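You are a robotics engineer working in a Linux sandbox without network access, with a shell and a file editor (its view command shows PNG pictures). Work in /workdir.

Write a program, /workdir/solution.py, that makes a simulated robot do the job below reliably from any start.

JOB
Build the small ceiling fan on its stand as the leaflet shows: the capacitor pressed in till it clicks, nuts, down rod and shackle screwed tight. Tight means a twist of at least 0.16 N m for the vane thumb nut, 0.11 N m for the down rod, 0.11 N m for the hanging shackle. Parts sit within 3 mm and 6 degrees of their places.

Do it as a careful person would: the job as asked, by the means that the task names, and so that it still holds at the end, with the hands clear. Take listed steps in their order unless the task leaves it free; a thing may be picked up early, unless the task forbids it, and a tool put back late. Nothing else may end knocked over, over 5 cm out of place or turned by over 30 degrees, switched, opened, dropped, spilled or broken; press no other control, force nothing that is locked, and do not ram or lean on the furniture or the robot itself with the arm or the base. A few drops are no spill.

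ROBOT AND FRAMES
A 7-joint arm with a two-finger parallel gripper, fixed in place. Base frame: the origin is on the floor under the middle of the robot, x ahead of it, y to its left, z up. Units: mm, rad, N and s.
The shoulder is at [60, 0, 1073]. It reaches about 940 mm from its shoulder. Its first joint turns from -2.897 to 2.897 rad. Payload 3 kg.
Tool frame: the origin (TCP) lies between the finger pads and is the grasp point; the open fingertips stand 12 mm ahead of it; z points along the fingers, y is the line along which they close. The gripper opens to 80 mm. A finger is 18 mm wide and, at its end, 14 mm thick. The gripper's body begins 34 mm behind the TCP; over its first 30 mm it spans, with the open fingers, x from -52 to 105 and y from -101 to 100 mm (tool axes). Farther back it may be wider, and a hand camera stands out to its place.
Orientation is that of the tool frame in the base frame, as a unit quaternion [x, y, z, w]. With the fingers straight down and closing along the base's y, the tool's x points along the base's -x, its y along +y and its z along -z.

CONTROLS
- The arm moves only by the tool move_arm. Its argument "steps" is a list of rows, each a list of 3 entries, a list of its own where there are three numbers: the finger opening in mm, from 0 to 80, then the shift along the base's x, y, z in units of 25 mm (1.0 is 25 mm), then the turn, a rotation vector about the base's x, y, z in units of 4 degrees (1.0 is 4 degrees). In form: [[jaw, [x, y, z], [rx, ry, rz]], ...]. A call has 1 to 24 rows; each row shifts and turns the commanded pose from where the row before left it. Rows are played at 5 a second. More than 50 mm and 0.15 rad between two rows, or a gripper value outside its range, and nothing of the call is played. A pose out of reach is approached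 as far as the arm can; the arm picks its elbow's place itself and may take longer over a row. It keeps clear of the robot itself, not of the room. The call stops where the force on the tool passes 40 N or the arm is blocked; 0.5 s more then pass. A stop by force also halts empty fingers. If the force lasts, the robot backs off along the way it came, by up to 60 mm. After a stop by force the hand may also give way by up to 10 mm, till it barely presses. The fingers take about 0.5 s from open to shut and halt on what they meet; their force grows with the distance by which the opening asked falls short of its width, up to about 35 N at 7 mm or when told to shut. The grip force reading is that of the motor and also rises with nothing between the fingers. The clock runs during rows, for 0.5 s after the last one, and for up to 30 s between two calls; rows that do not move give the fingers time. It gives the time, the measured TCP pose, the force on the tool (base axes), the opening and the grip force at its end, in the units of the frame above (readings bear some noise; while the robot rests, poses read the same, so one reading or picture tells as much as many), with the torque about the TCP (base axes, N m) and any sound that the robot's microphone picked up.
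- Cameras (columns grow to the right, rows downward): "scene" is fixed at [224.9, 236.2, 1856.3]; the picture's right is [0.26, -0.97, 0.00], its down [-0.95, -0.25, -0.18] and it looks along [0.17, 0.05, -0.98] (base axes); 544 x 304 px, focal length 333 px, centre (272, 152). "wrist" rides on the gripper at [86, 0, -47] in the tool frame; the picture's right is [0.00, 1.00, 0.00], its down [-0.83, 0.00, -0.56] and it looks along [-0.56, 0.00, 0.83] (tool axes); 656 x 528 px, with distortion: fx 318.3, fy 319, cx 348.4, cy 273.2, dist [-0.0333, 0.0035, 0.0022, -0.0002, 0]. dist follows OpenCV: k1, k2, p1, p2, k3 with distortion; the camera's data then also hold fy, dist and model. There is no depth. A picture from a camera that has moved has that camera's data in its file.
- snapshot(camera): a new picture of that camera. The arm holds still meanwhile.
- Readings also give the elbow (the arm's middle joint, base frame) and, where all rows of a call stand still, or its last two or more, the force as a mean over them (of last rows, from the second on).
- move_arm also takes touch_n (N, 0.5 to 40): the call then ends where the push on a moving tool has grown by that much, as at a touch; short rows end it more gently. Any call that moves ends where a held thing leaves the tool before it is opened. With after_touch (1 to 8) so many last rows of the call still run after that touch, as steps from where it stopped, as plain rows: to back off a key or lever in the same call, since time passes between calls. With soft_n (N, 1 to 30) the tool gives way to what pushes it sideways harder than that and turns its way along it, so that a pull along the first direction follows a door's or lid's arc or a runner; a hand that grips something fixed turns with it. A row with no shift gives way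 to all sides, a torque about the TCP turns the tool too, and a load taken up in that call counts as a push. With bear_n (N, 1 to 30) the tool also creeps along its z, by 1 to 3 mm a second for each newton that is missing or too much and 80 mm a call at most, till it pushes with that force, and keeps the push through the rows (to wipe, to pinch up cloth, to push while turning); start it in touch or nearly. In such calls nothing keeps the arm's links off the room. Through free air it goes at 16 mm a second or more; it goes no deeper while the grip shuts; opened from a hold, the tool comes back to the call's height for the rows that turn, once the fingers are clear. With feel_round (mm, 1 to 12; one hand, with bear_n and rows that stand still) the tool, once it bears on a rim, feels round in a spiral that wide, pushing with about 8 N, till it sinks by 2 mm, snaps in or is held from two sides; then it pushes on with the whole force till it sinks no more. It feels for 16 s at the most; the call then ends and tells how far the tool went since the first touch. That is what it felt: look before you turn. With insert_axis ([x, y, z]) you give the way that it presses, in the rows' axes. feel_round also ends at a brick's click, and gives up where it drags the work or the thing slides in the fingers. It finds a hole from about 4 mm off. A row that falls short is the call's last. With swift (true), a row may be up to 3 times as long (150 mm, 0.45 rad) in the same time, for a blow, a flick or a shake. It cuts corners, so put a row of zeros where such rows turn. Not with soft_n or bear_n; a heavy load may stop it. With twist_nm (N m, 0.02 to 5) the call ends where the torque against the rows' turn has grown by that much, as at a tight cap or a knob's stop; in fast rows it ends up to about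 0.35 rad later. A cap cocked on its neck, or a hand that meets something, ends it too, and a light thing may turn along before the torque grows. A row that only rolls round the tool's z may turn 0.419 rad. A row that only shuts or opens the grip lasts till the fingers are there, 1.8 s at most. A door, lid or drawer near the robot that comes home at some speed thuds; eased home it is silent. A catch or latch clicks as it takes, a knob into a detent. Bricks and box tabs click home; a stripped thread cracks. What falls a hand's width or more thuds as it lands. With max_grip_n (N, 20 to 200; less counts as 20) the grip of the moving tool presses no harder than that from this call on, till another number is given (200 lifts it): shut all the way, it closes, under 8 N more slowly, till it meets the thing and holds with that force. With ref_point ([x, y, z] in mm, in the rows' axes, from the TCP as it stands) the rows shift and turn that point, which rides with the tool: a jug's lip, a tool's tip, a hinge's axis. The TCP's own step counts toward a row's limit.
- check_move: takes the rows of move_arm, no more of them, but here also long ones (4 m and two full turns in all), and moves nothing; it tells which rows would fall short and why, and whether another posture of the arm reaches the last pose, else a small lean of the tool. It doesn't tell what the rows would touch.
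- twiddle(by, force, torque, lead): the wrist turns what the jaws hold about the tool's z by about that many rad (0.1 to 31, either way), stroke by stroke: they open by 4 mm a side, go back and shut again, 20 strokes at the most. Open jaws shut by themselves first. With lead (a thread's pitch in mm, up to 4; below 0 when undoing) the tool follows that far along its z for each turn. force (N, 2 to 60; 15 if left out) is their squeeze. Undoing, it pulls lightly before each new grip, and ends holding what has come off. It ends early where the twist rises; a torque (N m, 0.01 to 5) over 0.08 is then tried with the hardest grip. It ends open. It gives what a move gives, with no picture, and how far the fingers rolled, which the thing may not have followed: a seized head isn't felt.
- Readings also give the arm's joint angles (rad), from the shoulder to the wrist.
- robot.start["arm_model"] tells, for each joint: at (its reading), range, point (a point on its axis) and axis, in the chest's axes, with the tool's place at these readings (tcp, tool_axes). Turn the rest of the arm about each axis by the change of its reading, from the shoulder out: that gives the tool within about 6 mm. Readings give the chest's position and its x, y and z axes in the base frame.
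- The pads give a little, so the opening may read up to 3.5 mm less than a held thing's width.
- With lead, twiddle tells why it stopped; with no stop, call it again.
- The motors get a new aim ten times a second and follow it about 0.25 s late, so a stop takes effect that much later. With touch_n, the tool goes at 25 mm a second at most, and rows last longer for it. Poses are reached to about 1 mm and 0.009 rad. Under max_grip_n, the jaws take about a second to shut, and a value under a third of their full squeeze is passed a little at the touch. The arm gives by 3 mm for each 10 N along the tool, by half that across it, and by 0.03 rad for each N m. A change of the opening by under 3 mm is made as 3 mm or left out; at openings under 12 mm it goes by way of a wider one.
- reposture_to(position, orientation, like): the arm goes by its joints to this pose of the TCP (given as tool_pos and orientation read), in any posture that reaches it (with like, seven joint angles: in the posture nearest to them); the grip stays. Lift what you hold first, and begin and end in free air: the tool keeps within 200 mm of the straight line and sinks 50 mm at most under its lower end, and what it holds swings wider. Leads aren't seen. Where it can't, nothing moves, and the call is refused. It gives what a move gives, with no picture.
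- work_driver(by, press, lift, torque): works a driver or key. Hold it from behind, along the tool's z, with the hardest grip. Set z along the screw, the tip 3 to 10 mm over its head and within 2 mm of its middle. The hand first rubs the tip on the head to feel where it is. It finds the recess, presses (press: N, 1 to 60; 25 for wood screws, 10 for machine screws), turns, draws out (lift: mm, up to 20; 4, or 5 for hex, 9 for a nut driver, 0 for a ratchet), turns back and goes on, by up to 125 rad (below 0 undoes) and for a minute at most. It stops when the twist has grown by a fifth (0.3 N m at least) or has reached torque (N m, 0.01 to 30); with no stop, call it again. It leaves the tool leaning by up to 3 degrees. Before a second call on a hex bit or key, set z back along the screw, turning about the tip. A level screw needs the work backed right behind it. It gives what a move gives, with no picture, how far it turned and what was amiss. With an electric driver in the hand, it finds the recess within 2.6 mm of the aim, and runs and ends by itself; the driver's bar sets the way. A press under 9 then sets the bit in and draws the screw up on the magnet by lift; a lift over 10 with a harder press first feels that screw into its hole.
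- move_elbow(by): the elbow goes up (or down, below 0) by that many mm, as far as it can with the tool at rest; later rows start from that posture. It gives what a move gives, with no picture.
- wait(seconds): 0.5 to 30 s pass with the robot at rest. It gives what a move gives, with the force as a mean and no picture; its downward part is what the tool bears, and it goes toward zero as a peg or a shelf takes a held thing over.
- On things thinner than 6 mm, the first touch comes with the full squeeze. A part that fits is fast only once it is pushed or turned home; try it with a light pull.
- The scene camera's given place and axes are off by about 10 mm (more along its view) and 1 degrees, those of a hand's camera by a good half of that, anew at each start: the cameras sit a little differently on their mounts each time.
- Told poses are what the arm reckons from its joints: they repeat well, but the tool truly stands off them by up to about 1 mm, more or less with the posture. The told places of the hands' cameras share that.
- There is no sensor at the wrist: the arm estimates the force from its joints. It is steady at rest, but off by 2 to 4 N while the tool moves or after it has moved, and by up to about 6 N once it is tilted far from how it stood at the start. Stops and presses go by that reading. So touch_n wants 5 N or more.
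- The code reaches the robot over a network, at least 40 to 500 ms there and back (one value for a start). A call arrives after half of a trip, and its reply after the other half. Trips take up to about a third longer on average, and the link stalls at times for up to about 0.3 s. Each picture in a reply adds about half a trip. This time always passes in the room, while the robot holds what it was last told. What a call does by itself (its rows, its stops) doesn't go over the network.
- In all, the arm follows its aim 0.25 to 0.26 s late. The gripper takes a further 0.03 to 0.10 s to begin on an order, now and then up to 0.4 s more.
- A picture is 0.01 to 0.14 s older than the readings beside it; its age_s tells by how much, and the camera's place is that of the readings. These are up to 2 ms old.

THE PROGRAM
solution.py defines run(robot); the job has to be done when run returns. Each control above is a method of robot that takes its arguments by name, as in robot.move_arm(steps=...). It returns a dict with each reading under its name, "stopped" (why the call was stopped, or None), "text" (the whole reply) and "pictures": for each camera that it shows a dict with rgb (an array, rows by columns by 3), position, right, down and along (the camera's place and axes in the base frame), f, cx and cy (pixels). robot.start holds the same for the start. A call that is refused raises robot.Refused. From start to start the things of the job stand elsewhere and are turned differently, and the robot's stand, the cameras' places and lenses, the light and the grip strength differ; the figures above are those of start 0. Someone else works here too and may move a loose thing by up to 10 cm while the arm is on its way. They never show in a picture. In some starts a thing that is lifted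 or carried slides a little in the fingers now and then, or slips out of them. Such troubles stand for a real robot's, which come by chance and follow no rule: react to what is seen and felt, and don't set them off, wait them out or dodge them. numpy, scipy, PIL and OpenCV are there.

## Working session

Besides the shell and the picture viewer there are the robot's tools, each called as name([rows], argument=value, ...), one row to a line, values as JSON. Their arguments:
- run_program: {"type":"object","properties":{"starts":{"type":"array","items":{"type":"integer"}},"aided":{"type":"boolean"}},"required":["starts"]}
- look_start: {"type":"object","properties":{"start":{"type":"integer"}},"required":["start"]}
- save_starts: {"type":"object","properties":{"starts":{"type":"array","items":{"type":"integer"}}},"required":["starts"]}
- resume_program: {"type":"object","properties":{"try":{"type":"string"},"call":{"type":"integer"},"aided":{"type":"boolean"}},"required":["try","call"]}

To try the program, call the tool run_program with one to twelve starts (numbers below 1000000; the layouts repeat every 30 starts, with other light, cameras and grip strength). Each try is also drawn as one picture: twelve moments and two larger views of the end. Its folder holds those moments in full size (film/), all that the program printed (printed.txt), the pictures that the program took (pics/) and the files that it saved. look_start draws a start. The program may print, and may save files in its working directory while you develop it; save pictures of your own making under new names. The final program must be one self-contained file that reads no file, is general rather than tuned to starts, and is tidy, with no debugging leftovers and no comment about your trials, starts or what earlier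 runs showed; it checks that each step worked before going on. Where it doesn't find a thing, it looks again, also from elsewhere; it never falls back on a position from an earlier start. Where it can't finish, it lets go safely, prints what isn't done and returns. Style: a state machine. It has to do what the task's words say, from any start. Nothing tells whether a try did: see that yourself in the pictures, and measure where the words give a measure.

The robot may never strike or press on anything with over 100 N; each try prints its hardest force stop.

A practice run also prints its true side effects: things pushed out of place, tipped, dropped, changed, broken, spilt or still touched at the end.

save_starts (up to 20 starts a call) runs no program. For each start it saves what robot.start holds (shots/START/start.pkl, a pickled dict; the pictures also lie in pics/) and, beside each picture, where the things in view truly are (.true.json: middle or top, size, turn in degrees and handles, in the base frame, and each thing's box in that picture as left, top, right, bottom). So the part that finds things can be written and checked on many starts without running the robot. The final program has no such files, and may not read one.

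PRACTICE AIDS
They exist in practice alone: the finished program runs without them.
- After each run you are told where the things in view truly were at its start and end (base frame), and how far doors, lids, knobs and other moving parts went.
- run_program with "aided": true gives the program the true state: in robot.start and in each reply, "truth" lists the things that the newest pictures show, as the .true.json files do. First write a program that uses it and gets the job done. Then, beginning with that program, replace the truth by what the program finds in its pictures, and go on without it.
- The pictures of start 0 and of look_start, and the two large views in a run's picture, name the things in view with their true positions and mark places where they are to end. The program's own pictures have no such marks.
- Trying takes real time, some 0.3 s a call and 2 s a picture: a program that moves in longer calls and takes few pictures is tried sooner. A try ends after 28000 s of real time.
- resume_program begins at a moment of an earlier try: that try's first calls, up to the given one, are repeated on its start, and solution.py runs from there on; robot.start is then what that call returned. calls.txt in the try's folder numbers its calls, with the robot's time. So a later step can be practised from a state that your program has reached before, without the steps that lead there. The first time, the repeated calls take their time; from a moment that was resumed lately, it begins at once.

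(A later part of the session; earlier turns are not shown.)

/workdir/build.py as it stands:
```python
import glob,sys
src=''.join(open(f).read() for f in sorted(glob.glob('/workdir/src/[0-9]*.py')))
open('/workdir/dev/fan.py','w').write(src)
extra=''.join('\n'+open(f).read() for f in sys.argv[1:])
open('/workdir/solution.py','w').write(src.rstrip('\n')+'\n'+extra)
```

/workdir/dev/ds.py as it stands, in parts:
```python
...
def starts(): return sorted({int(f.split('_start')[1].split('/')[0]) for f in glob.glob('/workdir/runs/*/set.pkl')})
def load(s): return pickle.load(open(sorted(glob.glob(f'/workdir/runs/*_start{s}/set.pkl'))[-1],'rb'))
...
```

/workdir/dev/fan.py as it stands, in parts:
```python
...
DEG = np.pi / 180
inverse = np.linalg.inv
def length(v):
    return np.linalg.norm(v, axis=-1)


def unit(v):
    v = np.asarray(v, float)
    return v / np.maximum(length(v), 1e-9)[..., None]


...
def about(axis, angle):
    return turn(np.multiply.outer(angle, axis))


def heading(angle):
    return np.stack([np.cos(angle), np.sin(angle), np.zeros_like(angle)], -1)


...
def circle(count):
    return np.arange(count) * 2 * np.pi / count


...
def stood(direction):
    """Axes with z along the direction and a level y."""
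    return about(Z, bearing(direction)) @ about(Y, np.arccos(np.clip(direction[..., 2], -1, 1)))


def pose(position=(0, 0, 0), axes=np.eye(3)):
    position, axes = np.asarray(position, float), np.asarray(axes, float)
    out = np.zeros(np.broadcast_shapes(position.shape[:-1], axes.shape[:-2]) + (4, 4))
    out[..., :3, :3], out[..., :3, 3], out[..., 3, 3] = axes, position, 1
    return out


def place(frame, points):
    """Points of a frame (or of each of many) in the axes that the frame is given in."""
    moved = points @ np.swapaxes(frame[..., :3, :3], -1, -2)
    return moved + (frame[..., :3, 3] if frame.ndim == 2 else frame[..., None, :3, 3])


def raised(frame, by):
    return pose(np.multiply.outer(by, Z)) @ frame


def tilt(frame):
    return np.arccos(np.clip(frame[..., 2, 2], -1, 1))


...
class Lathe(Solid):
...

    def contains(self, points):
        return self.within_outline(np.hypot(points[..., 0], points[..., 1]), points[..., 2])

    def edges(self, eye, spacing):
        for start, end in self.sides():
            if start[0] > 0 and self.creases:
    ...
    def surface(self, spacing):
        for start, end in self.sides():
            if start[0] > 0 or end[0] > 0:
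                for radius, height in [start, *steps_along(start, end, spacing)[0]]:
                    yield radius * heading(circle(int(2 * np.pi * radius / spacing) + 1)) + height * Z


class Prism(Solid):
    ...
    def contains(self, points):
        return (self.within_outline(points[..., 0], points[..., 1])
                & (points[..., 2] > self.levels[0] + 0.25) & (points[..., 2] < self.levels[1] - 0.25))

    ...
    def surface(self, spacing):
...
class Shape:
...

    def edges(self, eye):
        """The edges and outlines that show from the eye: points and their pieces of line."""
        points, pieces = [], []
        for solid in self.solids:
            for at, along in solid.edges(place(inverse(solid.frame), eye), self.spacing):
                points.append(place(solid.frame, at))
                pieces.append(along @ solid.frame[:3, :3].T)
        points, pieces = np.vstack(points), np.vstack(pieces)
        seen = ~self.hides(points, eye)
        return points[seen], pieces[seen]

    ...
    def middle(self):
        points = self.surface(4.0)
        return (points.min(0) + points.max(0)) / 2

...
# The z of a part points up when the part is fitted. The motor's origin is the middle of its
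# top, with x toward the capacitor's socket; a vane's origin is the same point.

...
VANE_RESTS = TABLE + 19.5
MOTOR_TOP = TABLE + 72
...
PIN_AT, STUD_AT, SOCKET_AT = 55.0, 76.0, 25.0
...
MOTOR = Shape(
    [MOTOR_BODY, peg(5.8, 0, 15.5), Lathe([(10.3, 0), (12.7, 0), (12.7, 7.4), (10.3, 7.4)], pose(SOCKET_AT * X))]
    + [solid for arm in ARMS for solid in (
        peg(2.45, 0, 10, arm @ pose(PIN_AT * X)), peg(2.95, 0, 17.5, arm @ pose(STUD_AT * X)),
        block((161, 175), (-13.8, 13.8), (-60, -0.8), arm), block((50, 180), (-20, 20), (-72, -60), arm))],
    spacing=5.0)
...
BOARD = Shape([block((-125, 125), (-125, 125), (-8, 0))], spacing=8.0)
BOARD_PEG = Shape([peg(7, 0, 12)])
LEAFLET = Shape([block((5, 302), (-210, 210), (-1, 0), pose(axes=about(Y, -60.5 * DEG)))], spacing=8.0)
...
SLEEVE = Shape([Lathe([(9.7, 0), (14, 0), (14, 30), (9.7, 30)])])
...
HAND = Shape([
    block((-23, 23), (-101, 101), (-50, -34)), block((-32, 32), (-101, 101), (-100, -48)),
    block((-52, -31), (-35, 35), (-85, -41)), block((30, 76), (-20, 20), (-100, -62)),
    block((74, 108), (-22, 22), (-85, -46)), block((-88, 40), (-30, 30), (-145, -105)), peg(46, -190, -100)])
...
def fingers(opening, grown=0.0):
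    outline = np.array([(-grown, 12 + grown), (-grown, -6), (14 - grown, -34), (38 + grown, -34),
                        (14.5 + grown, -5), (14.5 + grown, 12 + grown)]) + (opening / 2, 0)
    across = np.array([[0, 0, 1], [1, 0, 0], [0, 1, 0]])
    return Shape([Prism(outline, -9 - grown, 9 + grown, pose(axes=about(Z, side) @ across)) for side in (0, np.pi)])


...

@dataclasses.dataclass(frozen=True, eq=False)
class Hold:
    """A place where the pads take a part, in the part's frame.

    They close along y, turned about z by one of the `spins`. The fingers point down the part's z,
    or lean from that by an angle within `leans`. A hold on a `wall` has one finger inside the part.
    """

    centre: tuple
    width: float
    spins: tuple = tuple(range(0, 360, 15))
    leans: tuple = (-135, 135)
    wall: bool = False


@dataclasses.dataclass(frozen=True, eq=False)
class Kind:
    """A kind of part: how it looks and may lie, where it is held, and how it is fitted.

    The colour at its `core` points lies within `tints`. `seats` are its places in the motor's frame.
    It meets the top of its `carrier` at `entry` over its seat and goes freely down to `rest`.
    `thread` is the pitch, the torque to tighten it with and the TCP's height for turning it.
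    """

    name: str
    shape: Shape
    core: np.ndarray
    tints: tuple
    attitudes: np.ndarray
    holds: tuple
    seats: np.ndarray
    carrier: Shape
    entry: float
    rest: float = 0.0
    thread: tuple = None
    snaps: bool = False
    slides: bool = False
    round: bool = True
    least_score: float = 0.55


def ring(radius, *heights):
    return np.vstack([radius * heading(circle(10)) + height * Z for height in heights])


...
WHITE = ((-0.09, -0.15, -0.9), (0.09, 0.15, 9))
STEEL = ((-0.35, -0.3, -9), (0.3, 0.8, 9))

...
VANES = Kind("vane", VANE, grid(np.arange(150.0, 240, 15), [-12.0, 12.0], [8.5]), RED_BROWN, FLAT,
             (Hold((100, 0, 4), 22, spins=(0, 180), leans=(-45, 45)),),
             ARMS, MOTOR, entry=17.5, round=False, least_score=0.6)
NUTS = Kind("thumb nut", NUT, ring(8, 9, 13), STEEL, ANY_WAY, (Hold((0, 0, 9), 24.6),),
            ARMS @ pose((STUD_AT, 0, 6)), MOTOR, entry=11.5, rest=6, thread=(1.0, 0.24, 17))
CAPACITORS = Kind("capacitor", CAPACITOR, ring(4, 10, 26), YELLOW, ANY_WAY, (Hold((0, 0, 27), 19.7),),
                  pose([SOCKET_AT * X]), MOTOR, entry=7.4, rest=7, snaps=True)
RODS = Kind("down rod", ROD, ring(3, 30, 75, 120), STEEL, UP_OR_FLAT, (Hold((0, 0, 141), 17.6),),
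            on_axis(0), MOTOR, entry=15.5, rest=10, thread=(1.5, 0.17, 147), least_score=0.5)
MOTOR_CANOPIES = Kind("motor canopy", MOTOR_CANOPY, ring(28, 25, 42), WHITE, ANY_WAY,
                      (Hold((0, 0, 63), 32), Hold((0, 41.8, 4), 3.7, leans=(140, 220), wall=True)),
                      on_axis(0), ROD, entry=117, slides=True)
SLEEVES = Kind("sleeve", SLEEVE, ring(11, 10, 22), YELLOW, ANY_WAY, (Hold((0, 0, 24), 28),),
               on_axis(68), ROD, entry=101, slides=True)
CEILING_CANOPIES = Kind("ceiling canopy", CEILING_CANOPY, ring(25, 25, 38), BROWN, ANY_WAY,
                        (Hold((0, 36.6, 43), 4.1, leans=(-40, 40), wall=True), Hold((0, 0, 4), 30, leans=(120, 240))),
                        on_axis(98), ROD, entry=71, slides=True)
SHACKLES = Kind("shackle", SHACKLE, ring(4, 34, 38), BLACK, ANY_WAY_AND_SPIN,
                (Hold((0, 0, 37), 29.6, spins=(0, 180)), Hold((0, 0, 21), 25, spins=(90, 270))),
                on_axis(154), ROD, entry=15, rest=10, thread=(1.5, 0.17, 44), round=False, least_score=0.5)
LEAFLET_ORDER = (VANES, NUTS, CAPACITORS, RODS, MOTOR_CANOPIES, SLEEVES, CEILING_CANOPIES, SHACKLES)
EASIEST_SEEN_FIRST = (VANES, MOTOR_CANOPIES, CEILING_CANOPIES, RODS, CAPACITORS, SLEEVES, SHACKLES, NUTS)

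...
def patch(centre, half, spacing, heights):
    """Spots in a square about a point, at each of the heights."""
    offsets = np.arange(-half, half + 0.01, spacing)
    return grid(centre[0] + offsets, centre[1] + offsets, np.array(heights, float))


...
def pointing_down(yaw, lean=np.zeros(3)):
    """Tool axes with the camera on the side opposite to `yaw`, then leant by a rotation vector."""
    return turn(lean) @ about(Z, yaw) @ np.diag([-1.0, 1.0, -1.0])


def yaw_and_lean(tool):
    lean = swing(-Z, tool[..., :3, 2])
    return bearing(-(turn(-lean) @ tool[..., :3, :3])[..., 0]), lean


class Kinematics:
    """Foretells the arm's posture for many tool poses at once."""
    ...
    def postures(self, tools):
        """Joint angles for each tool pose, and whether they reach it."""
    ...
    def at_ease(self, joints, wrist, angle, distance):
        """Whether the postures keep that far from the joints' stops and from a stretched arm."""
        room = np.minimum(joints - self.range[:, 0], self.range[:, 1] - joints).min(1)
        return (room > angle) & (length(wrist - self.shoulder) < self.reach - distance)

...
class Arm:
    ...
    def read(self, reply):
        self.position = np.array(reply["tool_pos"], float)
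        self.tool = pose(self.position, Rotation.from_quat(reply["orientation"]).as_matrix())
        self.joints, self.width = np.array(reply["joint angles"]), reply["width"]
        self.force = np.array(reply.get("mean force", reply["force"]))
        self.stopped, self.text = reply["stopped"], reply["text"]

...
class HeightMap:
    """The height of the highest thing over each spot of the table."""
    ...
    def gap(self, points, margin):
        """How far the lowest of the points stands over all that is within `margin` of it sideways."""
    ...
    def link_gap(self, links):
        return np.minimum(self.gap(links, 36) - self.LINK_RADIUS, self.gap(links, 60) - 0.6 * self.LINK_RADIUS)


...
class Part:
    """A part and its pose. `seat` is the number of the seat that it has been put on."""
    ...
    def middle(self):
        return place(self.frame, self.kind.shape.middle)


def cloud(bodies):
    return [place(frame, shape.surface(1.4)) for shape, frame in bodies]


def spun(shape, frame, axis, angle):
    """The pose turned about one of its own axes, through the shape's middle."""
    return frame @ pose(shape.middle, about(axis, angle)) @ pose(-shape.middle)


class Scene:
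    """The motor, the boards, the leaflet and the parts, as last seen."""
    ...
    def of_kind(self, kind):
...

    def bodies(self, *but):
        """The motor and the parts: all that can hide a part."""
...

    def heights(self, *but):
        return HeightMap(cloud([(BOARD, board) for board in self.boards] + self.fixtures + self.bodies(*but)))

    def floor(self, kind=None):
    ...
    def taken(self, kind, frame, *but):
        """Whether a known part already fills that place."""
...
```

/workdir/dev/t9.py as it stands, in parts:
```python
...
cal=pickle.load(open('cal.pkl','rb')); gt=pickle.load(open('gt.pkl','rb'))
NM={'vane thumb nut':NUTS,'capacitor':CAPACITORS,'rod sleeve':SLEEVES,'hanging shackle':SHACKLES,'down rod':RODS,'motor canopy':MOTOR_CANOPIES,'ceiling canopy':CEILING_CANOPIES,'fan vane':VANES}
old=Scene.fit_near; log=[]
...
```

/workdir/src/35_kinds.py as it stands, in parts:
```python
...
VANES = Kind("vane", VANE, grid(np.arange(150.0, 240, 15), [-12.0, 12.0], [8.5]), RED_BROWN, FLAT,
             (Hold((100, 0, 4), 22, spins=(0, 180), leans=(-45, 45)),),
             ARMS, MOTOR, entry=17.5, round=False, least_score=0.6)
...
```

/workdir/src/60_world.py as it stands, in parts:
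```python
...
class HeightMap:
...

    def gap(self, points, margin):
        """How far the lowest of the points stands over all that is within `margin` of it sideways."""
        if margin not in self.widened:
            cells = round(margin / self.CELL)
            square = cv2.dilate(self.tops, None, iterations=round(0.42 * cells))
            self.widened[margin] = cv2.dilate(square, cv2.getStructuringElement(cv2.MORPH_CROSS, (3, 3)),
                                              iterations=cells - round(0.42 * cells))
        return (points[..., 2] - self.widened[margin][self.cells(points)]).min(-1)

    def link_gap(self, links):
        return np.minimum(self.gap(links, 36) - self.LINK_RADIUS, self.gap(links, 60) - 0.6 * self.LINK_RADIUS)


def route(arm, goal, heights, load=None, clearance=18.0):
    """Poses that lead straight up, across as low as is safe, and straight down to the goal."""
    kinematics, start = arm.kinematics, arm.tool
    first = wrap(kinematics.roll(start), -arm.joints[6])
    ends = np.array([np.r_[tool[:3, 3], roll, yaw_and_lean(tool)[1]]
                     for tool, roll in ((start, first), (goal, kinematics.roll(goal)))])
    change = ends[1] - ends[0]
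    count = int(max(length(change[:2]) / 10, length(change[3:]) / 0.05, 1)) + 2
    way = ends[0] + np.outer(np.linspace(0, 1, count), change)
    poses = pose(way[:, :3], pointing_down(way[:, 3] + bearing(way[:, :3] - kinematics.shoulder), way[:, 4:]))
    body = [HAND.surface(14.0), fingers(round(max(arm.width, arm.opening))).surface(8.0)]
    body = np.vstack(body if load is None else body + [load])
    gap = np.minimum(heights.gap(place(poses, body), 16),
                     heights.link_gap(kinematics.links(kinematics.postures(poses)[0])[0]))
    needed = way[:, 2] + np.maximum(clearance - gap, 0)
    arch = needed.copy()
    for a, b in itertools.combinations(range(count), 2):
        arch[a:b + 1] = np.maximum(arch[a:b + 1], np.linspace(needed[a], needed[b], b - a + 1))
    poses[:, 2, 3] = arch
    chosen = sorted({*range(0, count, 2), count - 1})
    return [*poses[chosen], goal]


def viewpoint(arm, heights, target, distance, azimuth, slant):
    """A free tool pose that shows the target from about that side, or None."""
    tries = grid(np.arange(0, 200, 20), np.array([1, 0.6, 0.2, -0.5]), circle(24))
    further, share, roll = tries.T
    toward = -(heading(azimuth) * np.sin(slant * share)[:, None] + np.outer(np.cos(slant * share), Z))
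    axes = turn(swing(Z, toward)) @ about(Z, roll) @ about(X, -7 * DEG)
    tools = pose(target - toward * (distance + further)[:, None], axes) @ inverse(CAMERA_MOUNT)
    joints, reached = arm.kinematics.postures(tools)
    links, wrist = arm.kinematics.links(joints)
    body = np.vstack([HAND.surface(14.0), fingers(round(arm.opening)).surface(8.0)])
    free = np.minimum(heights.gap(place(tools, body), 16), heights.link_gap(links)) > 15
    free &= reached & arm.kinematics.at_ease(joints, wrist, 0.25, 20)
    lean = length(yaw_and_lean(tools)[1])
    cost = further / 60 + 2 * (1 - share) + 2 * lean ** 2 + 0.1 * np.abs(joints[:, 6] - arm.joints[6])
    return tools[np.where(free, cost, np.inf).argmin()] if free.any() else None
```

View /workdir/view/a.png

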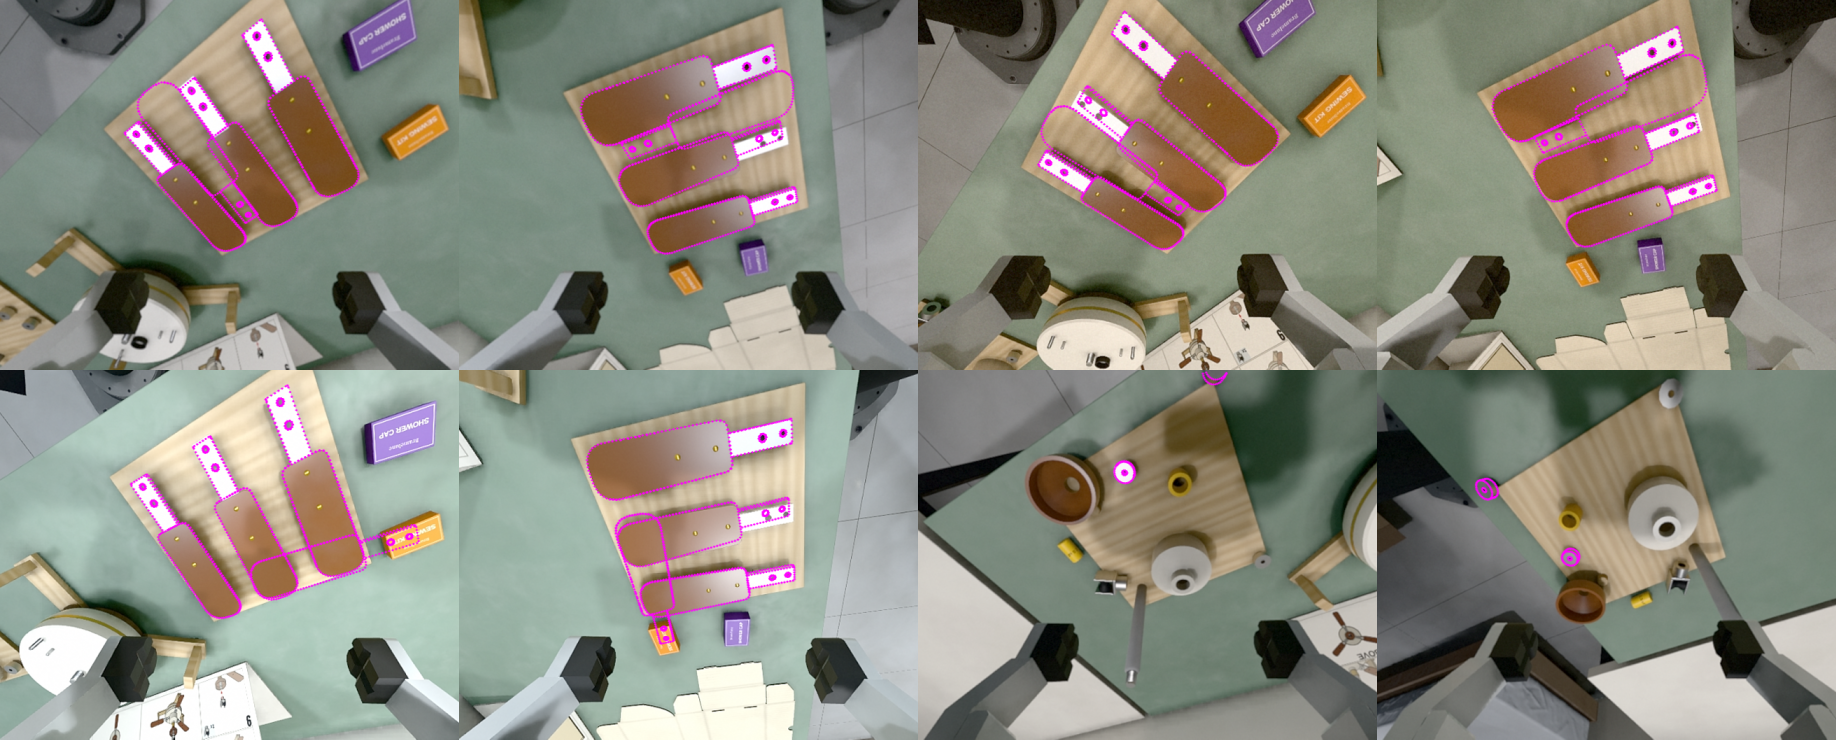

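```bash
cd /workdir && python - <<'E'
p='src/20_shapes.py'; s=open(p).read()
s=s.replace('''    def edges(self, eye):
        """The edges''','''    def contains(self, points):
        return np.any([solid.contains(place(inverse(solid.frame), points)) for solid in self.solids], 0)

    def edges(self, eye):
        """The edges''')
open(p,'w').write(s)

p='src/35_kinds.py'; s=open(p).read()
a=s.index('@dataclasses.dataclass(frozen=True, eq=False)\nclass Hold'); b=s.index('@dataclasses.dataclass(frozen=True, eq=False)\nclass Kind')
s=s[:a]+'''@dataclasses.dataclass(frozen=True, eq=False)
class Hold:
    """A place where the pads take a part, in the part's frame.

    They close along y, turned about z by one of the `spins`. The fingers point down the part's z,
    or lean from that by an angle within `leans`. A hold on a `wall` has one finger inside the part.
    """

    centre: tuple
    width: float
    spins: tuple = (0,)
    leans: tuple = (-140, 140)
    wall: bool = False

    @property
    def opening(self):
        return self.width + 9


'''+s[b:]
a=s.index('    The colour at its'); b=s.index('def ring(')
s=s[:a]+'''    The colour at its `core` points lies within `tints`. It is the same after a turn about z by a
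    `symmetry`th of a circle. `seats` are its places in the motor's frame. Its `mouth` meets the top of
    its `carrier` at `entry` over its seat and goes freely down to `rest`. `thread` is the pitch, the
    torque to tighten it with and the TCP's height on it for turning.
    """

    name: str
    shape: Shape
    core: np.ndarray
    tints: tuple
    attitudes: np.ndarray
    holds: tuple
    seats: np.ndarray
    carrier: Shape
    entry: float
    rest: float = 0.0
    mouth: tuple = (0, 0, 0)
    thread: tuple = None
    snaps: bool = False
    slides: bool = False
    symmetry: int = 24
    least_score: float = 0.55

    @property
    def round(self):
        return self.symmetry > 2


'''+s[b:]
s=s.replace("ARMS, MOTOR, entry=17.5, round=False,","ARMS, MOTOR, entry=17.5, mouth=(STUD_AT, 0, 0), symmetry=1,")
s=s.replace("thread=(1.5, 0.17, 44), round=False,","thread=(1.5, 0.17, 44), symmetry=2,")
s=s.replace("(Hold((0, 0, 37), 29.6, spins=(0, 180)), Hold((0, 0, 21), 25, spins=(90, 270)))","(Hold((0, 0, 37), 29.6), Hold((0, 0, 21), 25, spins=(90,)))")
s=s.replace("leans=(140, 220), wall=True)","(0, 180), (140, 220), wall=True)").replace('''(Hold((0, 36.6, 43), 4.1, leans=(-40, 40), wall=True), Hold((0, 0, 4), 30, leans=(120, 240))),''','''(Hold((0, 36.6, 43), 4.1, (0, 180), (-40, 40), wall=True),
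                         Hold((0, 0, 4), 30, leans=(120, 240))),''')
s=s.replace('STEEL = (','GREY = ((-0.12, -0.15, -1.8), (0.15, 0.45, 9))\nSTEEL = (').replace('ring(3, 30, 75, 120), STEEL','ring(3, 30, 75, 120), GREY')
s=s.replace('RODS, CAPACITORS, SLEEVES, SHACKLES, NUTS)','RODS, SLEEVES, CAPACITORS, SHACKLES, NUTS)')
s=s.replace('thread=(1.0, 0.24, 17))','thread=(1.0, 0.24, 17), least_score=0.58)')
open(p,'w').write(s)

p='src/70_scene.py'; s=open(p).read()
s=s.replace('''    def heights(self, *but):
        return HeightMap(cloud([(BOARD, board) for board in self.boards] + self.fixtures + self.bodies(*but)))
''','''    def missing(self):
        return [kind for kind in EASIEST_SEEN_FIRST if len(self.of_kind(kind)) < len(kind.seats)]

    def heights(self, *but, wary=False):
        """The height map. A wary one reckons with each missing part standing anywhere."""
        heights = HeightMap(cloud([(BOARD, board) for board in self.boards] + self.fixtures + self.bodies(*but)))
        for kind in self.missing() if wary else ():
            heights.tops = np.maximum(heights.tops, np.float32(VANE_RESTS + 2 * kind.shape.middle[2]))
        return heights

    def seat(self, kind, number):
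        return self.motor @ kind.seats[number]

    def move_motor(self, frame):
        for part in self.parts:
            if part.seat is not None:
                part.frame = frame @ inverse(self.motor) @ part.frame
        self.motor = frame
''')
open(p,'w').write(s)
E
cat > src/80_planner.py <<'E'
# ---------------------------------------------------------------------- choosing the grip

PAD_MIDDLE = 3.0
MOST_LEAN = 56 * DEG


@dataclasses.dataclass(eq=False)
class Plan:
    """How to take a part (`grip` is the tool in its frame), and where to set it aside, if at all."""

    hold: Hold
    grip: np.ndarray
    tool: np.ndarray
    cost: float
    aside: np.ndarray = None


def turns(count):
    return pose(axes=about(Z, circle(count)))


@functools.cache
def grips(kind, hold):
    """The tool's poses in the part's frame for a hold, and what each one costs."""
    found, costs = [], []
    leans = np.arange(hold.leans[0], hold.leans[1] + 1, 5) * DEG
    for spin, lean, back in itertools.product(hold.spins, leans, (0, 2, 4, 6)):
        axes = about(Z, spin * DEG) @ about(Y, lean) @ pointing_down(0.0)
        grip = pose(hold.centre - (PAD_MIDDLE + back) * axes[:, 2], axes)
        points = place(inverse(grip), kind.shape.surface(3.0))
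        behind = points[points[:, 2] < -5] - 4 * Z
        if not (HAND.contains(behind).any() or fingers(round(hold.opening)).contains(points).any()):
            found.append(grip)
            costs.append(0.5 * abs(np.sin(lean / 2)) + 0.01 * (back - 3) ** 2 + 3 * (hold is not kind.holds[0]))
    return np.array(found), np.array(costs)


def way_in(hold, tools):
    """The direction from which the open fingers come onto a part."""
    closing = tools[..., :3, 1]
    return -tools[..., :3, 2] if hold.wall else unit(Z - closing * closing[..., 2:])


def backed(hold, tools, by):
    return pose(by * way_in(hold, tools)) @ tools


class Planner:
    """Weighs tool poses by reach, lean and room. A pose that will not do costs infinity."""

    def __init__(self, kinematics, scene):
        self.kinematics, self.scene = kinematics, scene

    @staticmethod
    def room(tools, opening, heights, spare=0):
        """How far the hand could sink from each pose, keeping its least distance plus `spare` sideways."""
        gaps = [np.minimum(heights.gap(place(some, fingers(round(opening)).surface(3.0)), 2 + spare) - 1.4,
                           heights.gap(place(some, HAND.surface(10.0)), 8 + 2 * spare) - 4 - spare)
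                for some in np.array_split(tools, len(tools) // 300 + 1)]
        return np.concatenate(gaps)

    def ease(self, tools, heights):
        """The cost of the arm's posture."""
        joints, reached = self.kinematics.postures(tools)
        links, wrist = self.kinematics.links(joints)
        cost = 2 * length(yaw_and_lean(tools)[1]) ** 2 + 0.1 * (joints[:, 6] - self.kinematics.range[6].mean()) ** 2
        for angle, distance in ((0.6, 60), (0.4, 35), (0.25, 20)):
            cost += 0.7 * ~self.kinematics.at_ease(joints, wrist, angle, distance)
        usable = reached & self.kinematics.at_ease(joints, wrist, 0.15, 9) & (heights.link_gap(links) > 5)
        return np.where(usable, cost, np.inf)

    def costs(self, hold, tools, heights, may_rise=0.0):
        """The cost of each tool pose, and how far it has to be raised for room."""
        shape, tools = tools.shape[:-2], tools.reshape(-1, 4, 4)
        cost, rise = np.full(len(tools), np.inf), np.zeros(len(tools))
        live = np.flatnonzero(-tools[:, 2, 2] > np.cos(MOST_LEAN))
        rise[live] = np.maximum(-self.room(tools[live], hold.opening, heights), 0)
        live = live[rise[live] <= may_rise]
        tools = raised(tools, rise)
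        live = live[self.room(backed(hold, tools[live], 15), hold.opening, heights) >= 0]
        if len(live):
            cost[live] = self.ease(tools[live], heights) + rise[live] / 30 + 4 * tools[live, 2, 1] ** 2
            for spare in (2, 6):
                cost[live] += self.room(tools[live], hold.opening, heights, spare) < -0.01
        return cost.reshape(shape), rise.reshape(shape)

    def best_turns(self, hold, frames, some_grips, heights, may_rise=0.0):
        """For each grip, the least cost over the part's poses, and the tool's pose for it."""
        tools = frames[None] @ some_grips[:, None]
        cost, rise = self.costs(hold, tools, heights, may_rise)
        best = np.arange(len(tools)), cost.argmin(1)
        return cost[best], raised(tools[best], rise[best])

    def seating(self, kind, hold, some_grips, seat, heights):
        """The costs and tool poses for putting a part on its seat, as far down as it goes in the hand."""
        frames = raised(seat, 0.0 if kind.snaps else kind.rest) @ turns(1 if kind is VANES else 24)
        may_rise = kind.entry - 20 if kind.slides else 1.0
        cost, tools = self.best_turns(hold, frames, some_grips, heights, may_rise)
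        camera_outward = np.sum(tools[:, :3, 0] * seat[:3, 0], 1) > 0
        return cost + (kind is VANES) * camera_outward, tools

    def taking(self, kind, frame, heights, onward):
        """The cheapest plan to take a part; `onward` gives the cost of going on with some grips."""
        frames = (pose(frame[:3, 3], stood(frame[:3, 2])) if kind.round else frame) @ turns(kind.symmetry)
        plans = []
        for hold in kind.holds:
            all_grips, cost = grips(kind, hold)
            first, tools = self.best_turns(hold, frames, all_grips, heights)
            live = np.flatnonzero(np.isfinite(first))
            if len(live):
                total = cost[live] + first[live] + onward(hold, all_grips[live])
                best = live[total.argmin()]
                plans.append(Plan(hold, all_grips[best], tools[best], total.min()))
        return min((plan for plan in plans if np.isfinite(plan.cost)), key=lambda plan: plan.cost, default=None)

    def direct(self, kind, frame, seat, heights):
        """A plan that brings a part to its seat in one grip."""
        return self.taking(kind, frame, heights, lambda hold, some: self.seating(kind, hold, some, seat, heights)[0])

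    def resting_places(self, part, heights):
        """Poses in which the part could stand or lie in the open, for a few spots each."""
        shape, floor = part.kind.shape, self.scene.floor()
        spots = np.vstack([place(board, patch((0, 0), 80, 20, [0])) for board in self.scene.boards[1:]]
                          + [place(self.scene.motor, ring(62, 0))])
        spots = spots[heights.gap(spots[:, None], round(min(shape.radius, 60)) + 4) > -1]
        crowding = -sum(np.maximum(heights.gap(spots[:, None], margin), -60) for margin in (36, 60, 90))
        lying = pose(axes=stood(heading(circle(8)))) @ pose(-shape.middle)
        for _ in range(4):
            if not len(spots):
                return
            spot = spots[crowding.argmin()]
            may_lie = spot[2] < MOTOR_TOP - 1 and part.kind is not VANES
            frames = pose(spot) @ np.concatenate([turns(1 if part.kind.round else 4), lying[:8 * may_lie]])
            yield raised(frames, 0.5 - floor.gap(place(frames, shape.surface(4.0)), 0))
            far = length(spots - spot) > 60
            spots, crowding = spots[far], crowding[far]

    def setting_down(self, kind, hold, some_grips, frame, heights):
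        return self.best_turns(hold, frame @ turns(kind.symmetry), some_grips, heights)

    def useful_places(self, part, seat, heights):
        """Resting places from which the part can go straight to its seat, if it has one, with that cost."""
        for frames in self.resting_places(part, heights):
            after = [seat is not None and self.direct(part.kind, frame, seat, heights) for frame in frames]
            yield [(frame, plan.cost if plan else 3 * tilt(frame))
                   for frame, plan in zip(frames, after) if plan or seat is None]

    def by_way_of_rest(self, part, seat, heights):
        """A plan that sets a part down elsewhere."""
        for places in self.useful_places(part, seat, heights):
            plans = []
            for frame, after in places:
                plan = self.taking(part.kind, part.frame, heights,
                                   lambda hold, some: self.setting_down(part.kind, hold, some, frame, heights)[0])
                if plan:
                    plans.append(dataclasses.replace(plan, cost=plan.cost + after, aside=frame))
            if plans:
                return min(plans, key=lambda plan: plan.cost)
        return None

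    def rest_for_held(self, part, hold, grip, seat, heights):
        """Where to set down a part that is in the hand: best where it can go on to its seat."""
        for goal in (seat, None):
            for places in self.useful_places(part, goal, heights):
                costs = [self.setting_down(part.kind, hold, grip[None], frame, heights)[0][0] + after
                         for frame, after in places]
                if np.isfinite(min(costs, default=np.inf)):
                    return places[np.argmin(costs)][0]
        return None

    def turning_pose(self, kind, frame, heights):
        """The upright tool pose for screwing a part."""
        tools = pose(frame[:3, 3] + kind.thread[2] * Z, pointing_down(circle(24)))
        cost = self.ease(tools, heights)
        return tools[cost.argmin()], cost.min()


E
python build.py; cd dev; cat > t12.py <<'E'
from ds import *
from fan import *
import time,sys
cal=pickle.load(open('cal.pkl','rb')); gt=pickle.load(open('gt.pkl','rb'))
NM={'vane thumb nut':NUTS,'capacitor':CAPACITORS,'rod sleeve':SLEEVES,'hanging shackle':SHACKLES,'down rod':RODS,'motor canopy':MOTOR_CANOPIES,'ceiling canopy':CEILING_CANOPIES,'fan vane':VANES}
for k in LEAFLET_ORDER:
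    for h in k.holds:
        G,c=grips(k,h); l=np.arctan2(G[:,0,2],-G[:,2,2])/DEG; print(k.name,len(G),l.min().round(),l.max().round(),np.abs(l).min().round())
for s in starts()[int(sys.argv[1])::2]:
    d=load(s); mount,M=cal[s]; S=Scene(); S.motor=M; K=Kinematics(d['start']); PL=Planner(K,S)
    r=[t for t in d['truth'] if t['name']=='down rod'][0]; B=pose([*r['centre'][:2],748],about(Z,r['yaw']*DEG))@pose((-85,-85,0))
    V=[]
    for t in d['truth']:
        if t['name']=='fan vane' and all(length(np.subtract(t['centre'],v))>9 for v in V): V.append(t['centre']); S.parts.append(Part(VANES,pose([*t['centre'][:2],759.5],about(Z,t['yaw']*DEG))@pose((-153,0,0))))
    S.boards=[pose([*np.mean(V,0)[:2],748],S.parts[0].frame[:3,:3]),B]
    S.fixtures=[(BOARD_PEG,B@pose((85,y,0))) for y in (85,-85)]+[(LEAFLET,pose([*M[:2,3],740],about(Z,(0 if s==3 else 45)*DEG))@pose((150,0,0)))]
    for t,f,_,_ in gt[s]:
        k=NM[t['name']]
        if k is SHACKLES: f=f@pose(axes=about(Z,np.pi/2*(s not in(5,8))))
        if k is SLEEVES and tilt(f)>2: f=spun(SLEEVE,f,X,np.pi)
        S.parts.append(Part(k,raised(f,t['centre'][2]-place(f,k.shape.middle)[2])))
    out=[]; t0=time.time()
    for k in LEAFLET_ORDER:
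        for n,p in enumerate(S.of_kind(k)):
            H=S.heights(p); seat=S.seat(k,n); pl=PL.direct(k,p.frame,seat,H); tag=''
            if pl is None: pl=PL.by_way_of_rest(p,seat,H); tag='REST'
            if pl is None: out.append(k.name[:3]+' NONE(%.0f)'%(tilt(p.frame)/DEG))
            else:
                c,tl=PL.seating(k,pl.hold,pl.grip[None],seat,H)
                out.append('%s%s %.1f/%.0f/%.0f'%(k.name[:3],tag,pl.cost,length(yaw_and_lean(pl.tool)[1])/DEG,length(yaw_and_lean(tl[0])[1])/DEG)+('^%.0f'%((tl[0]@inverse(pl.grip))[2,3]-seat[2,3]) if k.slides else '')+(' NOTURN' if k.thread and PL.turning_pose(k,seat,H)[1]>9 else ''))
            p.frame=seat; p.seat=n
    print(s,'%.0fs'%(time.time()-t0),' '.join(out),flush=True)
E
export OMP_NUM_THREADS=1 OPENBLAS_NUM_THREADS=1; python t12.py 0 > /tmp/a 2>&1 & python t12.py 1; wait; tail -n +12 /tmp/a
```

```text
vane 74 -5.0 45.0 0.0
thumb nut 228 -140.0 140.0 0.0
capacitor 228 -140.0 140.0 0.0
down rod 187 -125.0 110.0 0.0
motor canopy 139 -85.0 85.0 0.0
motor canopy 136 -180.0 180.0 140.0
sleeve 228 -140.0 140.0 0.0
ceiling canopy 136 -40.0 40.0 0.0
ceiling canopy 74 -180.0 175.0 120.0
shackle 222 -140.0 140.0 0.0
shackle 228 -180.0 180.0 0.0
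1 17s van 1.4/0/0 van 0.3/0/0 van 0.6/0/0 thu 0.2/9/10 thu 0.0/1/0 thu 0.1/4/5 capREST 8.2/10/80 dow 0.0/0/0 mot 4.3/0/0^69 sle 3.3/0/0^40 cei 2.3/0/0^7 sha 3.4/36/55
3 53s van 1.5/0/0 van 0.2/0/0 van 0.4/0/0 thu 0.0/1/0 thu 0.0/1/0 thu 0.6/19/20 capREST 4.6/6/85 dow 0.6/20/20 mot 4.3/0/0^69 sle 3.6/10/10^38 cei 2.2/0/0^5 sha NONE(80)
5 18s van 1.5/0/0 van NONE(0) van NONE(0) thu 0.1/3/5 thu 0.5/13/15 thu 0.4/13/15 cap NONE(88) dow 1.7/35/35 mot 6.9/46/55^19 sle 3.4/5/5^41 cei 2.3/0/0^7 sha 4.0/43/55
7 20s van 1.4/0/0 van 1.0/0/0 van 0.6/0/0 thu 0.4/22/5 thu 1.3/10/10 thu 2.1/5/5 cap NONE(89) dow 0.1/5/5 mot 4.3/0/0^69 sle 3.3/0/0^40 cei 2.2/0/0^5 sha 4.6/41/50
9 46s van 1.5/0/0 van NONE(0) van NONE(0) thu 0.3/9/10 thu 3.4/20/35 NOTURN thu 1.1/21/20 NOTURN capREST 5.6/3/95 dow 0.6/20/20 mot 4.5/10/10^67 sle 3.6/10/10^38 cei 2.3/0/0^7 sha NONE(73)
28 13s van 1.5/0/0 van NONE(0) van NONE(0) thu 0.3/10/10 thu 1.4/21/20 NOTURN thu 2.1/16/15 NOTURN capREST 8.6/6/85 dow 1.2/30/30 mot 4.7/15/15^70 sle 3.7/15/15^39 cei 2.4/10/10^7 sha 6.1/36/55 NOTURN
0 30s van 1.4/0/0 van 0.3/0/0 van 0.6/0/0 thu 0.0/0/0 thu 0.0/1/0 thu NONE(51) capREST 6.1/8/80 dow 0.0/0/0 mot 4.3/0/0^69 sle 4.0/20/20^40 cei 2.2/0/0^5 shaREST 4.4/22/85
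2 24s van 1.5/0/0 van 0.5/0/0 van NONE(0) thu NONE(0) thu NONE(1) thu 4.5/14/15 cap NONE(70) dow 0.7/20/20 mot 4.3/0/0^69 sle 3.6/11/10^39 cei 2.2/1/0^5 sha 0.4/15/15
4 19s van 1.4/0/0 van 0.3/0/0 van 1.2/0/0 thu 0.0/1/0 thu 1.7/13/15 thu 0.5/15/15 cap NONE(91) dow 0.0/0/0 mot 4.3/0/0^69 sle 3.3/0/0^40 cei 2.4/12/40^0 sha 4.5/36/55
6 28s van 1.5/0/0 van 1.0/0/0 van 1.2/0/0 thu 0.0/1/0 thu 1.3/14/15 thu NONE(1) cap NONE(91) dow 0.9/25/25 mot 4.5/10/10^71 sle 3.3/0/0^40 cei 2.3/0/0^7 shaREST 3.3/2/90
8 25s van 1.5/0/0 van 0.2/0/0 van 1.1/0/0 thu NONE(16) thu 0.0/2/0 thu 0.3/11/10 capREST 4.1/34/55 dow 0.6/20/20 mot 4.4/5/5^70 sle 3.5/0/0^40 cei 3.3/12/40^0 shaREST 3.3/8/90
10 21s van 2.1/0/0 van 0.3/0/0 van 0.5/0/0 thu 1.2/8/15 thu 0.6/16/15 thu 0.4/16/15 cap NONE(91) dow 0.0/0/0 mot 4.3/0/0^69 sleREST 6.5/11/100^0 cei 2.2/0/0^5 sha 3.0/41/50
```

```bash
cd /workdir && cat > src/80_planner.py <<'E'
# ---------------------------------------------------------------------- choosing the grip

PAD_MIDDLE = 3.0
MOST_LEAN = 58 * DEG
REGRIP_COST = 4.0


@dataclasses.dataclass(eq=False)
class Plan:
    """How to take a part (`grip` is the tool in its frame), and where to set it aside, if at all."""

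    hold: Hold
    grip: np.ndarray
    tool: np.ndarray
    cost: float
    aside: np.ndarray = None


def turns(count):
    return pose(axes=about(Z, circle(count)))


@functools.cache
def grips(kind, hold, cramped):
    """The tool's poses in the part's frame for a hold, and their costs. Cramped ones use the pads' ends."""
    found, costs = [], []
    leans = np.arange(hold.leans[0], hold.leans[1] + 1, 4) * DEG
    offsets = itertools.product((0, 3, 6, 8.5), (-5, 0, 5)) if cramped else ((0, 0), (3, 0), (6, 0))
    for spin, lean, (back, side) in itertools.product(hold.spins, leans, offsets):
        axes = about(Z, spin * DEG) @ about(Y, lean) @ pointing_down(0.0)
        grip = pose(hold.centre - axes @ (side, 0, PAD_MIDDLE + back), axes)
        points = place(inverse(grip), kind.shape.surface(3.0))
        behind = points[points[:, 2] < -5] - 4 * Z
        if not (HAND.contains(behind).any() or fingers(round(hold.opening)).contains(points).any()):
            found.append(grip)
            costs.append(0.5 * abs(np.sin(lean / 2)) + 0.03 * (back - 3) ** 2 + 0.2 * abs(side))
    return np.array(found), np.array(costs) + 3 * (hold is not kind.holds[0])


def backed(hold, tools, by):
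    """Tool poses drawn back along the way by which the open fingers come onto a part."""
    closing = tools[..., :3, 1]
    return pose(by * (-tools[..., :3, 2] if hold.wall else unit(Z - closing * closing[..., 2:]))) @ tools


def room(tools, opening, heights, spare=0):
    """How far the hand could sink from each pose, keeping its least distance plus `spare` sideways."""
    gaps = [np.minimum(heights.gap_of(some, fingers(round(opening)).surface(3.5), 2 + spare) - 1.4,
                       heights.gap_of(some, HAND.surface(12.0), 8 + 2 * spare) - 4 - spare)
            for some in np.array_split(tools, len(tools) // 50 + 1)]
    return np.concatenate(gaps)


def ease(kinematics, tools, heights):
    """The cost of the arm's posture at each tool pose; infinite where it will not do."""
    joints, reached = kinematics.postures(tools)
    links, wrist = kinematics.links(joints)
    cost = 2 * length(yaw_and_lean(tools)[1]) ** 2 + 0.1 * (joints[:, 6] - kinematics.range[6].mean()) ** 2
    for angle, distance in ((0.6, 60), (0.4, 35), (0.25, 20)):
        cost += 0.7 * ~kinematics.at_ease(joints, wrist, angle, distance)
    usable = reached & kinematics.at_ease(joints, wrist, 0.15, 8) & (heights.link_gap(links) > 5)
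    return np.where(usable, cost, np.inf)


def turning_pose(kinematics, kind, frame, heights):
    """The upright tool pose for screwing a part, and its cost."""
    tools = pose(frame[:3, 3] + kind.thread[2] * Z, pointing_down(circle(24)))
    cost = ease(kinematics, tools, heights)
    return tools[cost.argmin()], cost.min()


class Planner:
    """Finds the cheapest way for one part to its seat: in one grip, or by way of resting places."""

    def __init__(self, kinematics, scene, part, seat):
        self.kinematics, self.scene, self.part, self.kind, self.seat = kinematics, scene, part, part.kind, seat
        self.heights = scene.heights(part)

    def reaching(self, hold, frames, some_grips, may_rise=0.0, most_slope=0.8):
        """For each grip, the least cost over the part's poses, and the tool's pose for that."""
        tools = (frames[None] @ some_grips[:, None]).reshape(-1, 4, 4)
        cost, rise = np.full(len(tools), np.inf), np.zeros(len(tools))
        live = np.flatnonzero((-tools[:, 2, 2] > np.cos(MOST_LEAN)) & (np.abs(tools[:, 2, 1]) < most_slope))
        rise[live] = np.maximum(-room(tools[live], hold.opening, self.heights), 0)
        live, tools = live[rise[live] <= may_rise], raised(tools, rise)
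        live = live[room(backed(hold, tools[live], 15), hold.opening, self.heights) >= 0]
        if len(live):
            cost[live] = ease(self.kinematics, tools[live], self.heights) + rise[live] / 60 + 4 * tools[live, 2, 1] ** 2
            live = live[np.isfinite(cost[live])]
            for spare in (2, 6):
                cost[live] += room(tools[live], hold.opening, self.heights, spare) < -0.01
        best = np.arange(len(some_grips)) * len(frames) + cost.reshape(len(some_grips), -1).argmin(1)
        return cost[best], tools[best]

    def seating(self, hold, some_grips):
        """The costs and tool poses for putting the part on its seat, as far down as it goes in the hand."""
        kind = self.kind
        frames = raised(self.seat, 0.0 if kind.snaps else kind.rest) @ turns(1 if kind is VANES else 24)
        cost, tools = self.reaching(hold, frames, some_grips, kind.entry - 20 if kind.slides else 1.5)
        camera_outward = np.sum(tools[:, :3, 0] * self.seat[:3, 0], 1) > 0
        return cost + (kind is VANES) * camera_outward, tools

    def resting(self, hold, frame, some_grips):
        return self.reaching(hold, frame @ turns(min(self.kind.symmetry, 12)), some_grips, most_slope=0.25)

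    @functools.cached_property
    def places(self):
        """Free poses for the part: upright near the motor's rim, upright or lying on the parts board."""
        shape, heights, scene = self.kind.shape, self.heights, self.scene
        upright = turns(1 if self.kind.round else 4)
        lying = pose(axes=stood(heading(circle(8)))) @ pose(-shape.middle)
        rim = place(scene.motor, 74 * heading(circle(3)))
        board = np.vstack([place(board, patch((0, 0), 80, 20, [0])) for board in scene.boards[1:]])
        crowding = -sum(np.maximum(heights.gap(board[:, None], margin), -60) for margin in (24, 40, 60, 90))
        frames = [pose(spot) @ upright for spot in rim if shape.radius < 35]
        for _ in range(2):
            spot = board[crowding.argmin()]
            frames.append(pose(spot) @ np.concatenate([upright, lying]))
            crowding = crowding + 1000 * (length(board - spot) < 70)
        frames, points = np.concatenate(frames), shape.surface(4.0)
        frames = raised(frames, 0.3 - scene.floor().gap_of(frames, points, 0))
        return frames[(heights.gap_of(frames, points, 6) > -0.5) & (self.kind is not VANES)]

    @functools.cached_property
    def values(self):
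        """For each resting place, the cost of getting from there to the seat."""
        if self.seat is None:
            return 3 * tilt(self.places)
        options = [(hold, *grips(self.kind, hold, False)) for hold in self.kind.holds]
        final = np.concatenate([self.seating(hold, some)[0] for hold, some, _ in options])
        there = np.array([np.concatenate([self.resting(hold, frame, some)[0] + cost for hold, some, cost in options])
                          for frame in self.places]).reshape(-1, len(final))
        onward = final
        for _ in range(3):
            values = (there + onward).min(1) + REGRIP_COST
            onward = np.minimum(final, (there + values[:, None]).min(0, initial=np.inf))
        return values

    def setting_aside(self, hold, some_grips):
        """For each grip, the cost of going on by way of a resting place, and that place."""
        costs = np.full((len(self.places) + 1, len(some_grips)), np.inf)
        for k in np.flatnonzero(np.isfinite(self.values)):
            costs[k] = self.resting(hold, self.places[k], some_grips)[0] + self.values[k]
        return costs.min(0), np.concatenate([self.places, [pose()]])[costs.argmin(0)]

    def plan(self, cramped, aside):
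        frame, plans = self.part.frame, []
        frames = (pose(frame[:3, 3], stood(frame[:3, 2])) if self.kind.round else frame) @ turns(self.kind.symmetry)
        for hold in self.kind.holds:
            some, cost = grips(self.kind, hold, cramped)
            first, tools = self.reaching(hold, frames, some)
            live = np.flatnonzero(np.isfinite(first))
            if len(live):
                onward, places = (self.setting_aside if aside else self.seating)(hold, some[live])
                total = cost[live] + first[live] + onward
                best = total.argmin()
                plans.append(Plan(hold, some[live[best]], tools[live[best]], total[best], places[best] if aside else None))
        return min((plan for plan in plans if np.isfinite(plan.cost)), key=lambda plan: plan.cost, default=None)

    def best(self):
        """The plan to follow, or None if the part cannot be taken."""
        ways = [(False, False), (False, True), (True, False), (True, True)]
        plans = (self.plan(cramped, aside) for cramped, aside in ways if aside or self.seat is not None)
        return next(filter(None, plans), None)


E
python - <<'E'
p='src/60_world.py'; s=open(p).read()
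a=s.index('    def gap(self'); b=s.index('    def link_gap')
s=s[:a]+'''    def spread(self, margin):
        if margin not in self.widened:
            cells = round(margin / self.CELL)
            square = cv2.dilate(self.tops, None, iterations=round(0.42 * cells))
            self.widened[margin] = cv2.dilate(square, cv2.getStructuringElement(cv2.MORPH_CROSS, (3, 3)),
                                              iterations=cells - round(0.42 * cells))
        return self.widened[margin]

    def gap(self, points, margin):
        """How far the lowest of the points stands over all that is within `margin` of it sideways."""
        return (points[..., 2] - self.spread(margin)[self.cells(points)]).min(-1)

    def gap_of(self, frames, points, margin):
        """The same for the points of a body in each of many poses."""
        to_cells = np.diag([1 / self.CELL, 1 / self.CELL, 1, 1]) @ pose((*(self.CELL / 2 - self.CORNER), 0))
        points = np.c_[points, np.ones(len(points))].T.astype(np.float32)
        x, y, z = ((to_cells @ frames)[:, k].astype(np.float32) @ points for k in range(3))
        return (z - self.spread(margin).take(x.astype(np.int32) * self.SIZE[1] + y.astype(np.int32), mode="clip")).min(1)

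'''+s[b:]
s=s.replace('heights.gap(place(poses, body), 16)','heights.gap_of(poses, body, 16)').replace('heights.gap(place(tools, body), 16)','heights.gap_of(tools, body, 16)')
open(p,'w').write(s)
p='src/35_kinds.py'; s=open(p).read()
s=s.replace('(Hold((100, 0, 4), 22, spins=(0, 180), leans=(-45, 45)),),','(Hold((100, 0, 7), 22, (0, 180), (-44, 44)), Hold((66, 0, 8), 22, (0, 180), (-44, 44))),')
open(p,'w').write(s)
p='dev/t12.py'; s=open(p).read()
s=s.replace('grips(k,h)','grips(k,h,False)').replace('; PL=Planner(K,S)','').replace("H=S.heights(p); seat=S.seat(k,n); pl=PL.direct(k,p.frame,seat,H); tag=''","seat=S.seat(k,n); PL=Planner(K,S,p,seat); H=PL.heights; pl=PL.best(); tag=''").replace("if pl is None: pl=PL.by_way_of_rest(p,seat,H); tag='REST'","if pl and pl.aside is not None: tag='REST%.0f,%.0f'%(pl.aside[2,3],tilt(pl.aside)/DEG)").replace("PL.seating(k,pl.hold,pl.grip[None],seat,H)","PL.seating(pl.hold,pl.grip[None])").replace("PL.turning_pose(k","turning_pose(K,k")
s=s.replace("    for h in k.holds:","    for h in ():")
open(p,'w').write(s)
E
python build.py; cd dev; export OMP_NUM_THREADS=1 OPENBLAS_NUM_THREADS=1; python t12.py 0 > /tmp/a 2>&1 & python t12.py 1; wait; cat /tmp/a
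```

```text
1 5s van 1.3/0/0 van 0.2/0/0 van 0.5/0/0 thu 0.2/10/12 thu 0.0/1/0 thu 0.1/3/4 capREST758,90 12.3/6/84 dow 0.0/0/0 mot 3.2/0/0^70 sle 2.7/0/0^41 cei 2.1/0/0^7 sha 3.3/35/56
3 5s van 1.4/0/0 van 0.1/0/0 van 0.3/0/0 thu 0.0/1/0 thu 0.0/1/0 thu 1.4/7/8 capREST758,90 12.2/3/88 dow 0.6/20/20 mot 3.2/0/0^70 sle 3.2/12/12^39 cei 2.1/0/0^7 sha NONE(80)
5 3s van 1.4/0/0 van 2.1/12/12 van 2.4/12/12 thu 0.0/2/4 thu 0.7/14/16 thu 0.6/14/16 cap NONE(88) dow 1.8/16/16 mot 6.2/14/24^72 sle 2.7/4/4^41 cei 2.2/0/0^9 sha 4.3/42/56
7 4s van 1.3/0/0 van 0.3/4/4 van 0.5/0/0 thu 0.5/6/20 thu 1.4/8/8 thu 2.0/4/4 capREST758,90 13.7/15/88 dow 0.1/4/4 mot 3.2/0/0^70 sle 2.7/0/0^41 cei 1.2/0/0^9 sha 4.5/43/48
9 4s van 1.4/0/0 van 3.1/16/16 van 3.4/16/16 thu 0.5/11/8 thu 3.8/27/28 NOTURN thu 1.3/21/20 NOTURN capREST758,90 12.5/4/96 dow 0.6/20/20 mot 3.3/8/8^71 sle 2.8/8/8^42 cei 1.9/0/0^9 sha NONE(73)
28 4s van 1.4/0/0 van 6.1/16/16 van 6.4/16/16 thu 0.5/11/8 thu 1.6/20/20 NOTURN thu 2.4/17/16 NOTURN capREST758,90 12.8/3/88 dow 1.1/28/28 mot 3.6/16/16^72 sle 3.1/16/16^43 cei 2.4/12/12^9 sha 5.4/35/56 NOTURN
0 6s van 1.3/0/0 van 0.2/0/0 van 0.5/0/0 thu 0.0/0/0 thu 0.0/1/0 thu NONE(51) capREST812,0 10.1/32/56 dow 0.0/0/0 mot 3.2/0/0^70 sle 3.3/20/20^43 cei 2.1/0/0^7 shaREST761,90 8.3/20/88
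2 5s van 0.7/8/8 van 0.4/0/0 van NONE(0) thu NONE(0) thu NONE(1) thu 4.8/15/16 cap NONE(70) dow 0.8/24/24 mot 3.2/0/0^70 sle 2.9/9/12^42 cei 2.1/1/0^7 sha 0.2/12/12
4 3s van 1.3/0/0 van 0.2/0/0 van 0.5/4/4 thu 0.0/1/0 thu 1.9/10/12 thu 0.5/13/12 cap NONE(91) dow 0.0/0/0 mot 3.2/0/0^70 sle 2.7/0/0^41 cei 2.5/16/36^0 sha 4.4/35/56
6 5s van 1.4/0/0 van 0.7/12/12 van 1.0/12/12 thu 0.0/1/0 thu 1.5/11/12 thu NONE(1) capREST758,90 15.1/1/92 dow 1.1/28/28 mot 3.3/8/8^71 sle 2.7/0/0^41 cei 2.2/0/0^9 shaREST761,90 7.2/0/92
8 4s van 1.4/0/0 van 0.1/0/0 van 1.0/0/0 thu NONE(16) thu 0.0/2/0 thu 0.3/5/4 capREST812,0 8.2/37/52 dow 0.6/20/20 mot 3.2/4/4^70 sle 2.8/0/0^41 cei 3.4/12/40^0 sha 3.8/41/56
10 4s van 1.3/4/4 van 0.2/0/0 van 0.4/0/0 thu 1.3/9/12 thu 0.8/13/12 thu 0.5/13/12 capREST758,90 11.7/15/88 dow 0.0/0/0 mot 3.2/0/0^70 sleREST762,90 10.1/11/100^0 cei 1.2/0/0^9 sha 2.9/43/48
```

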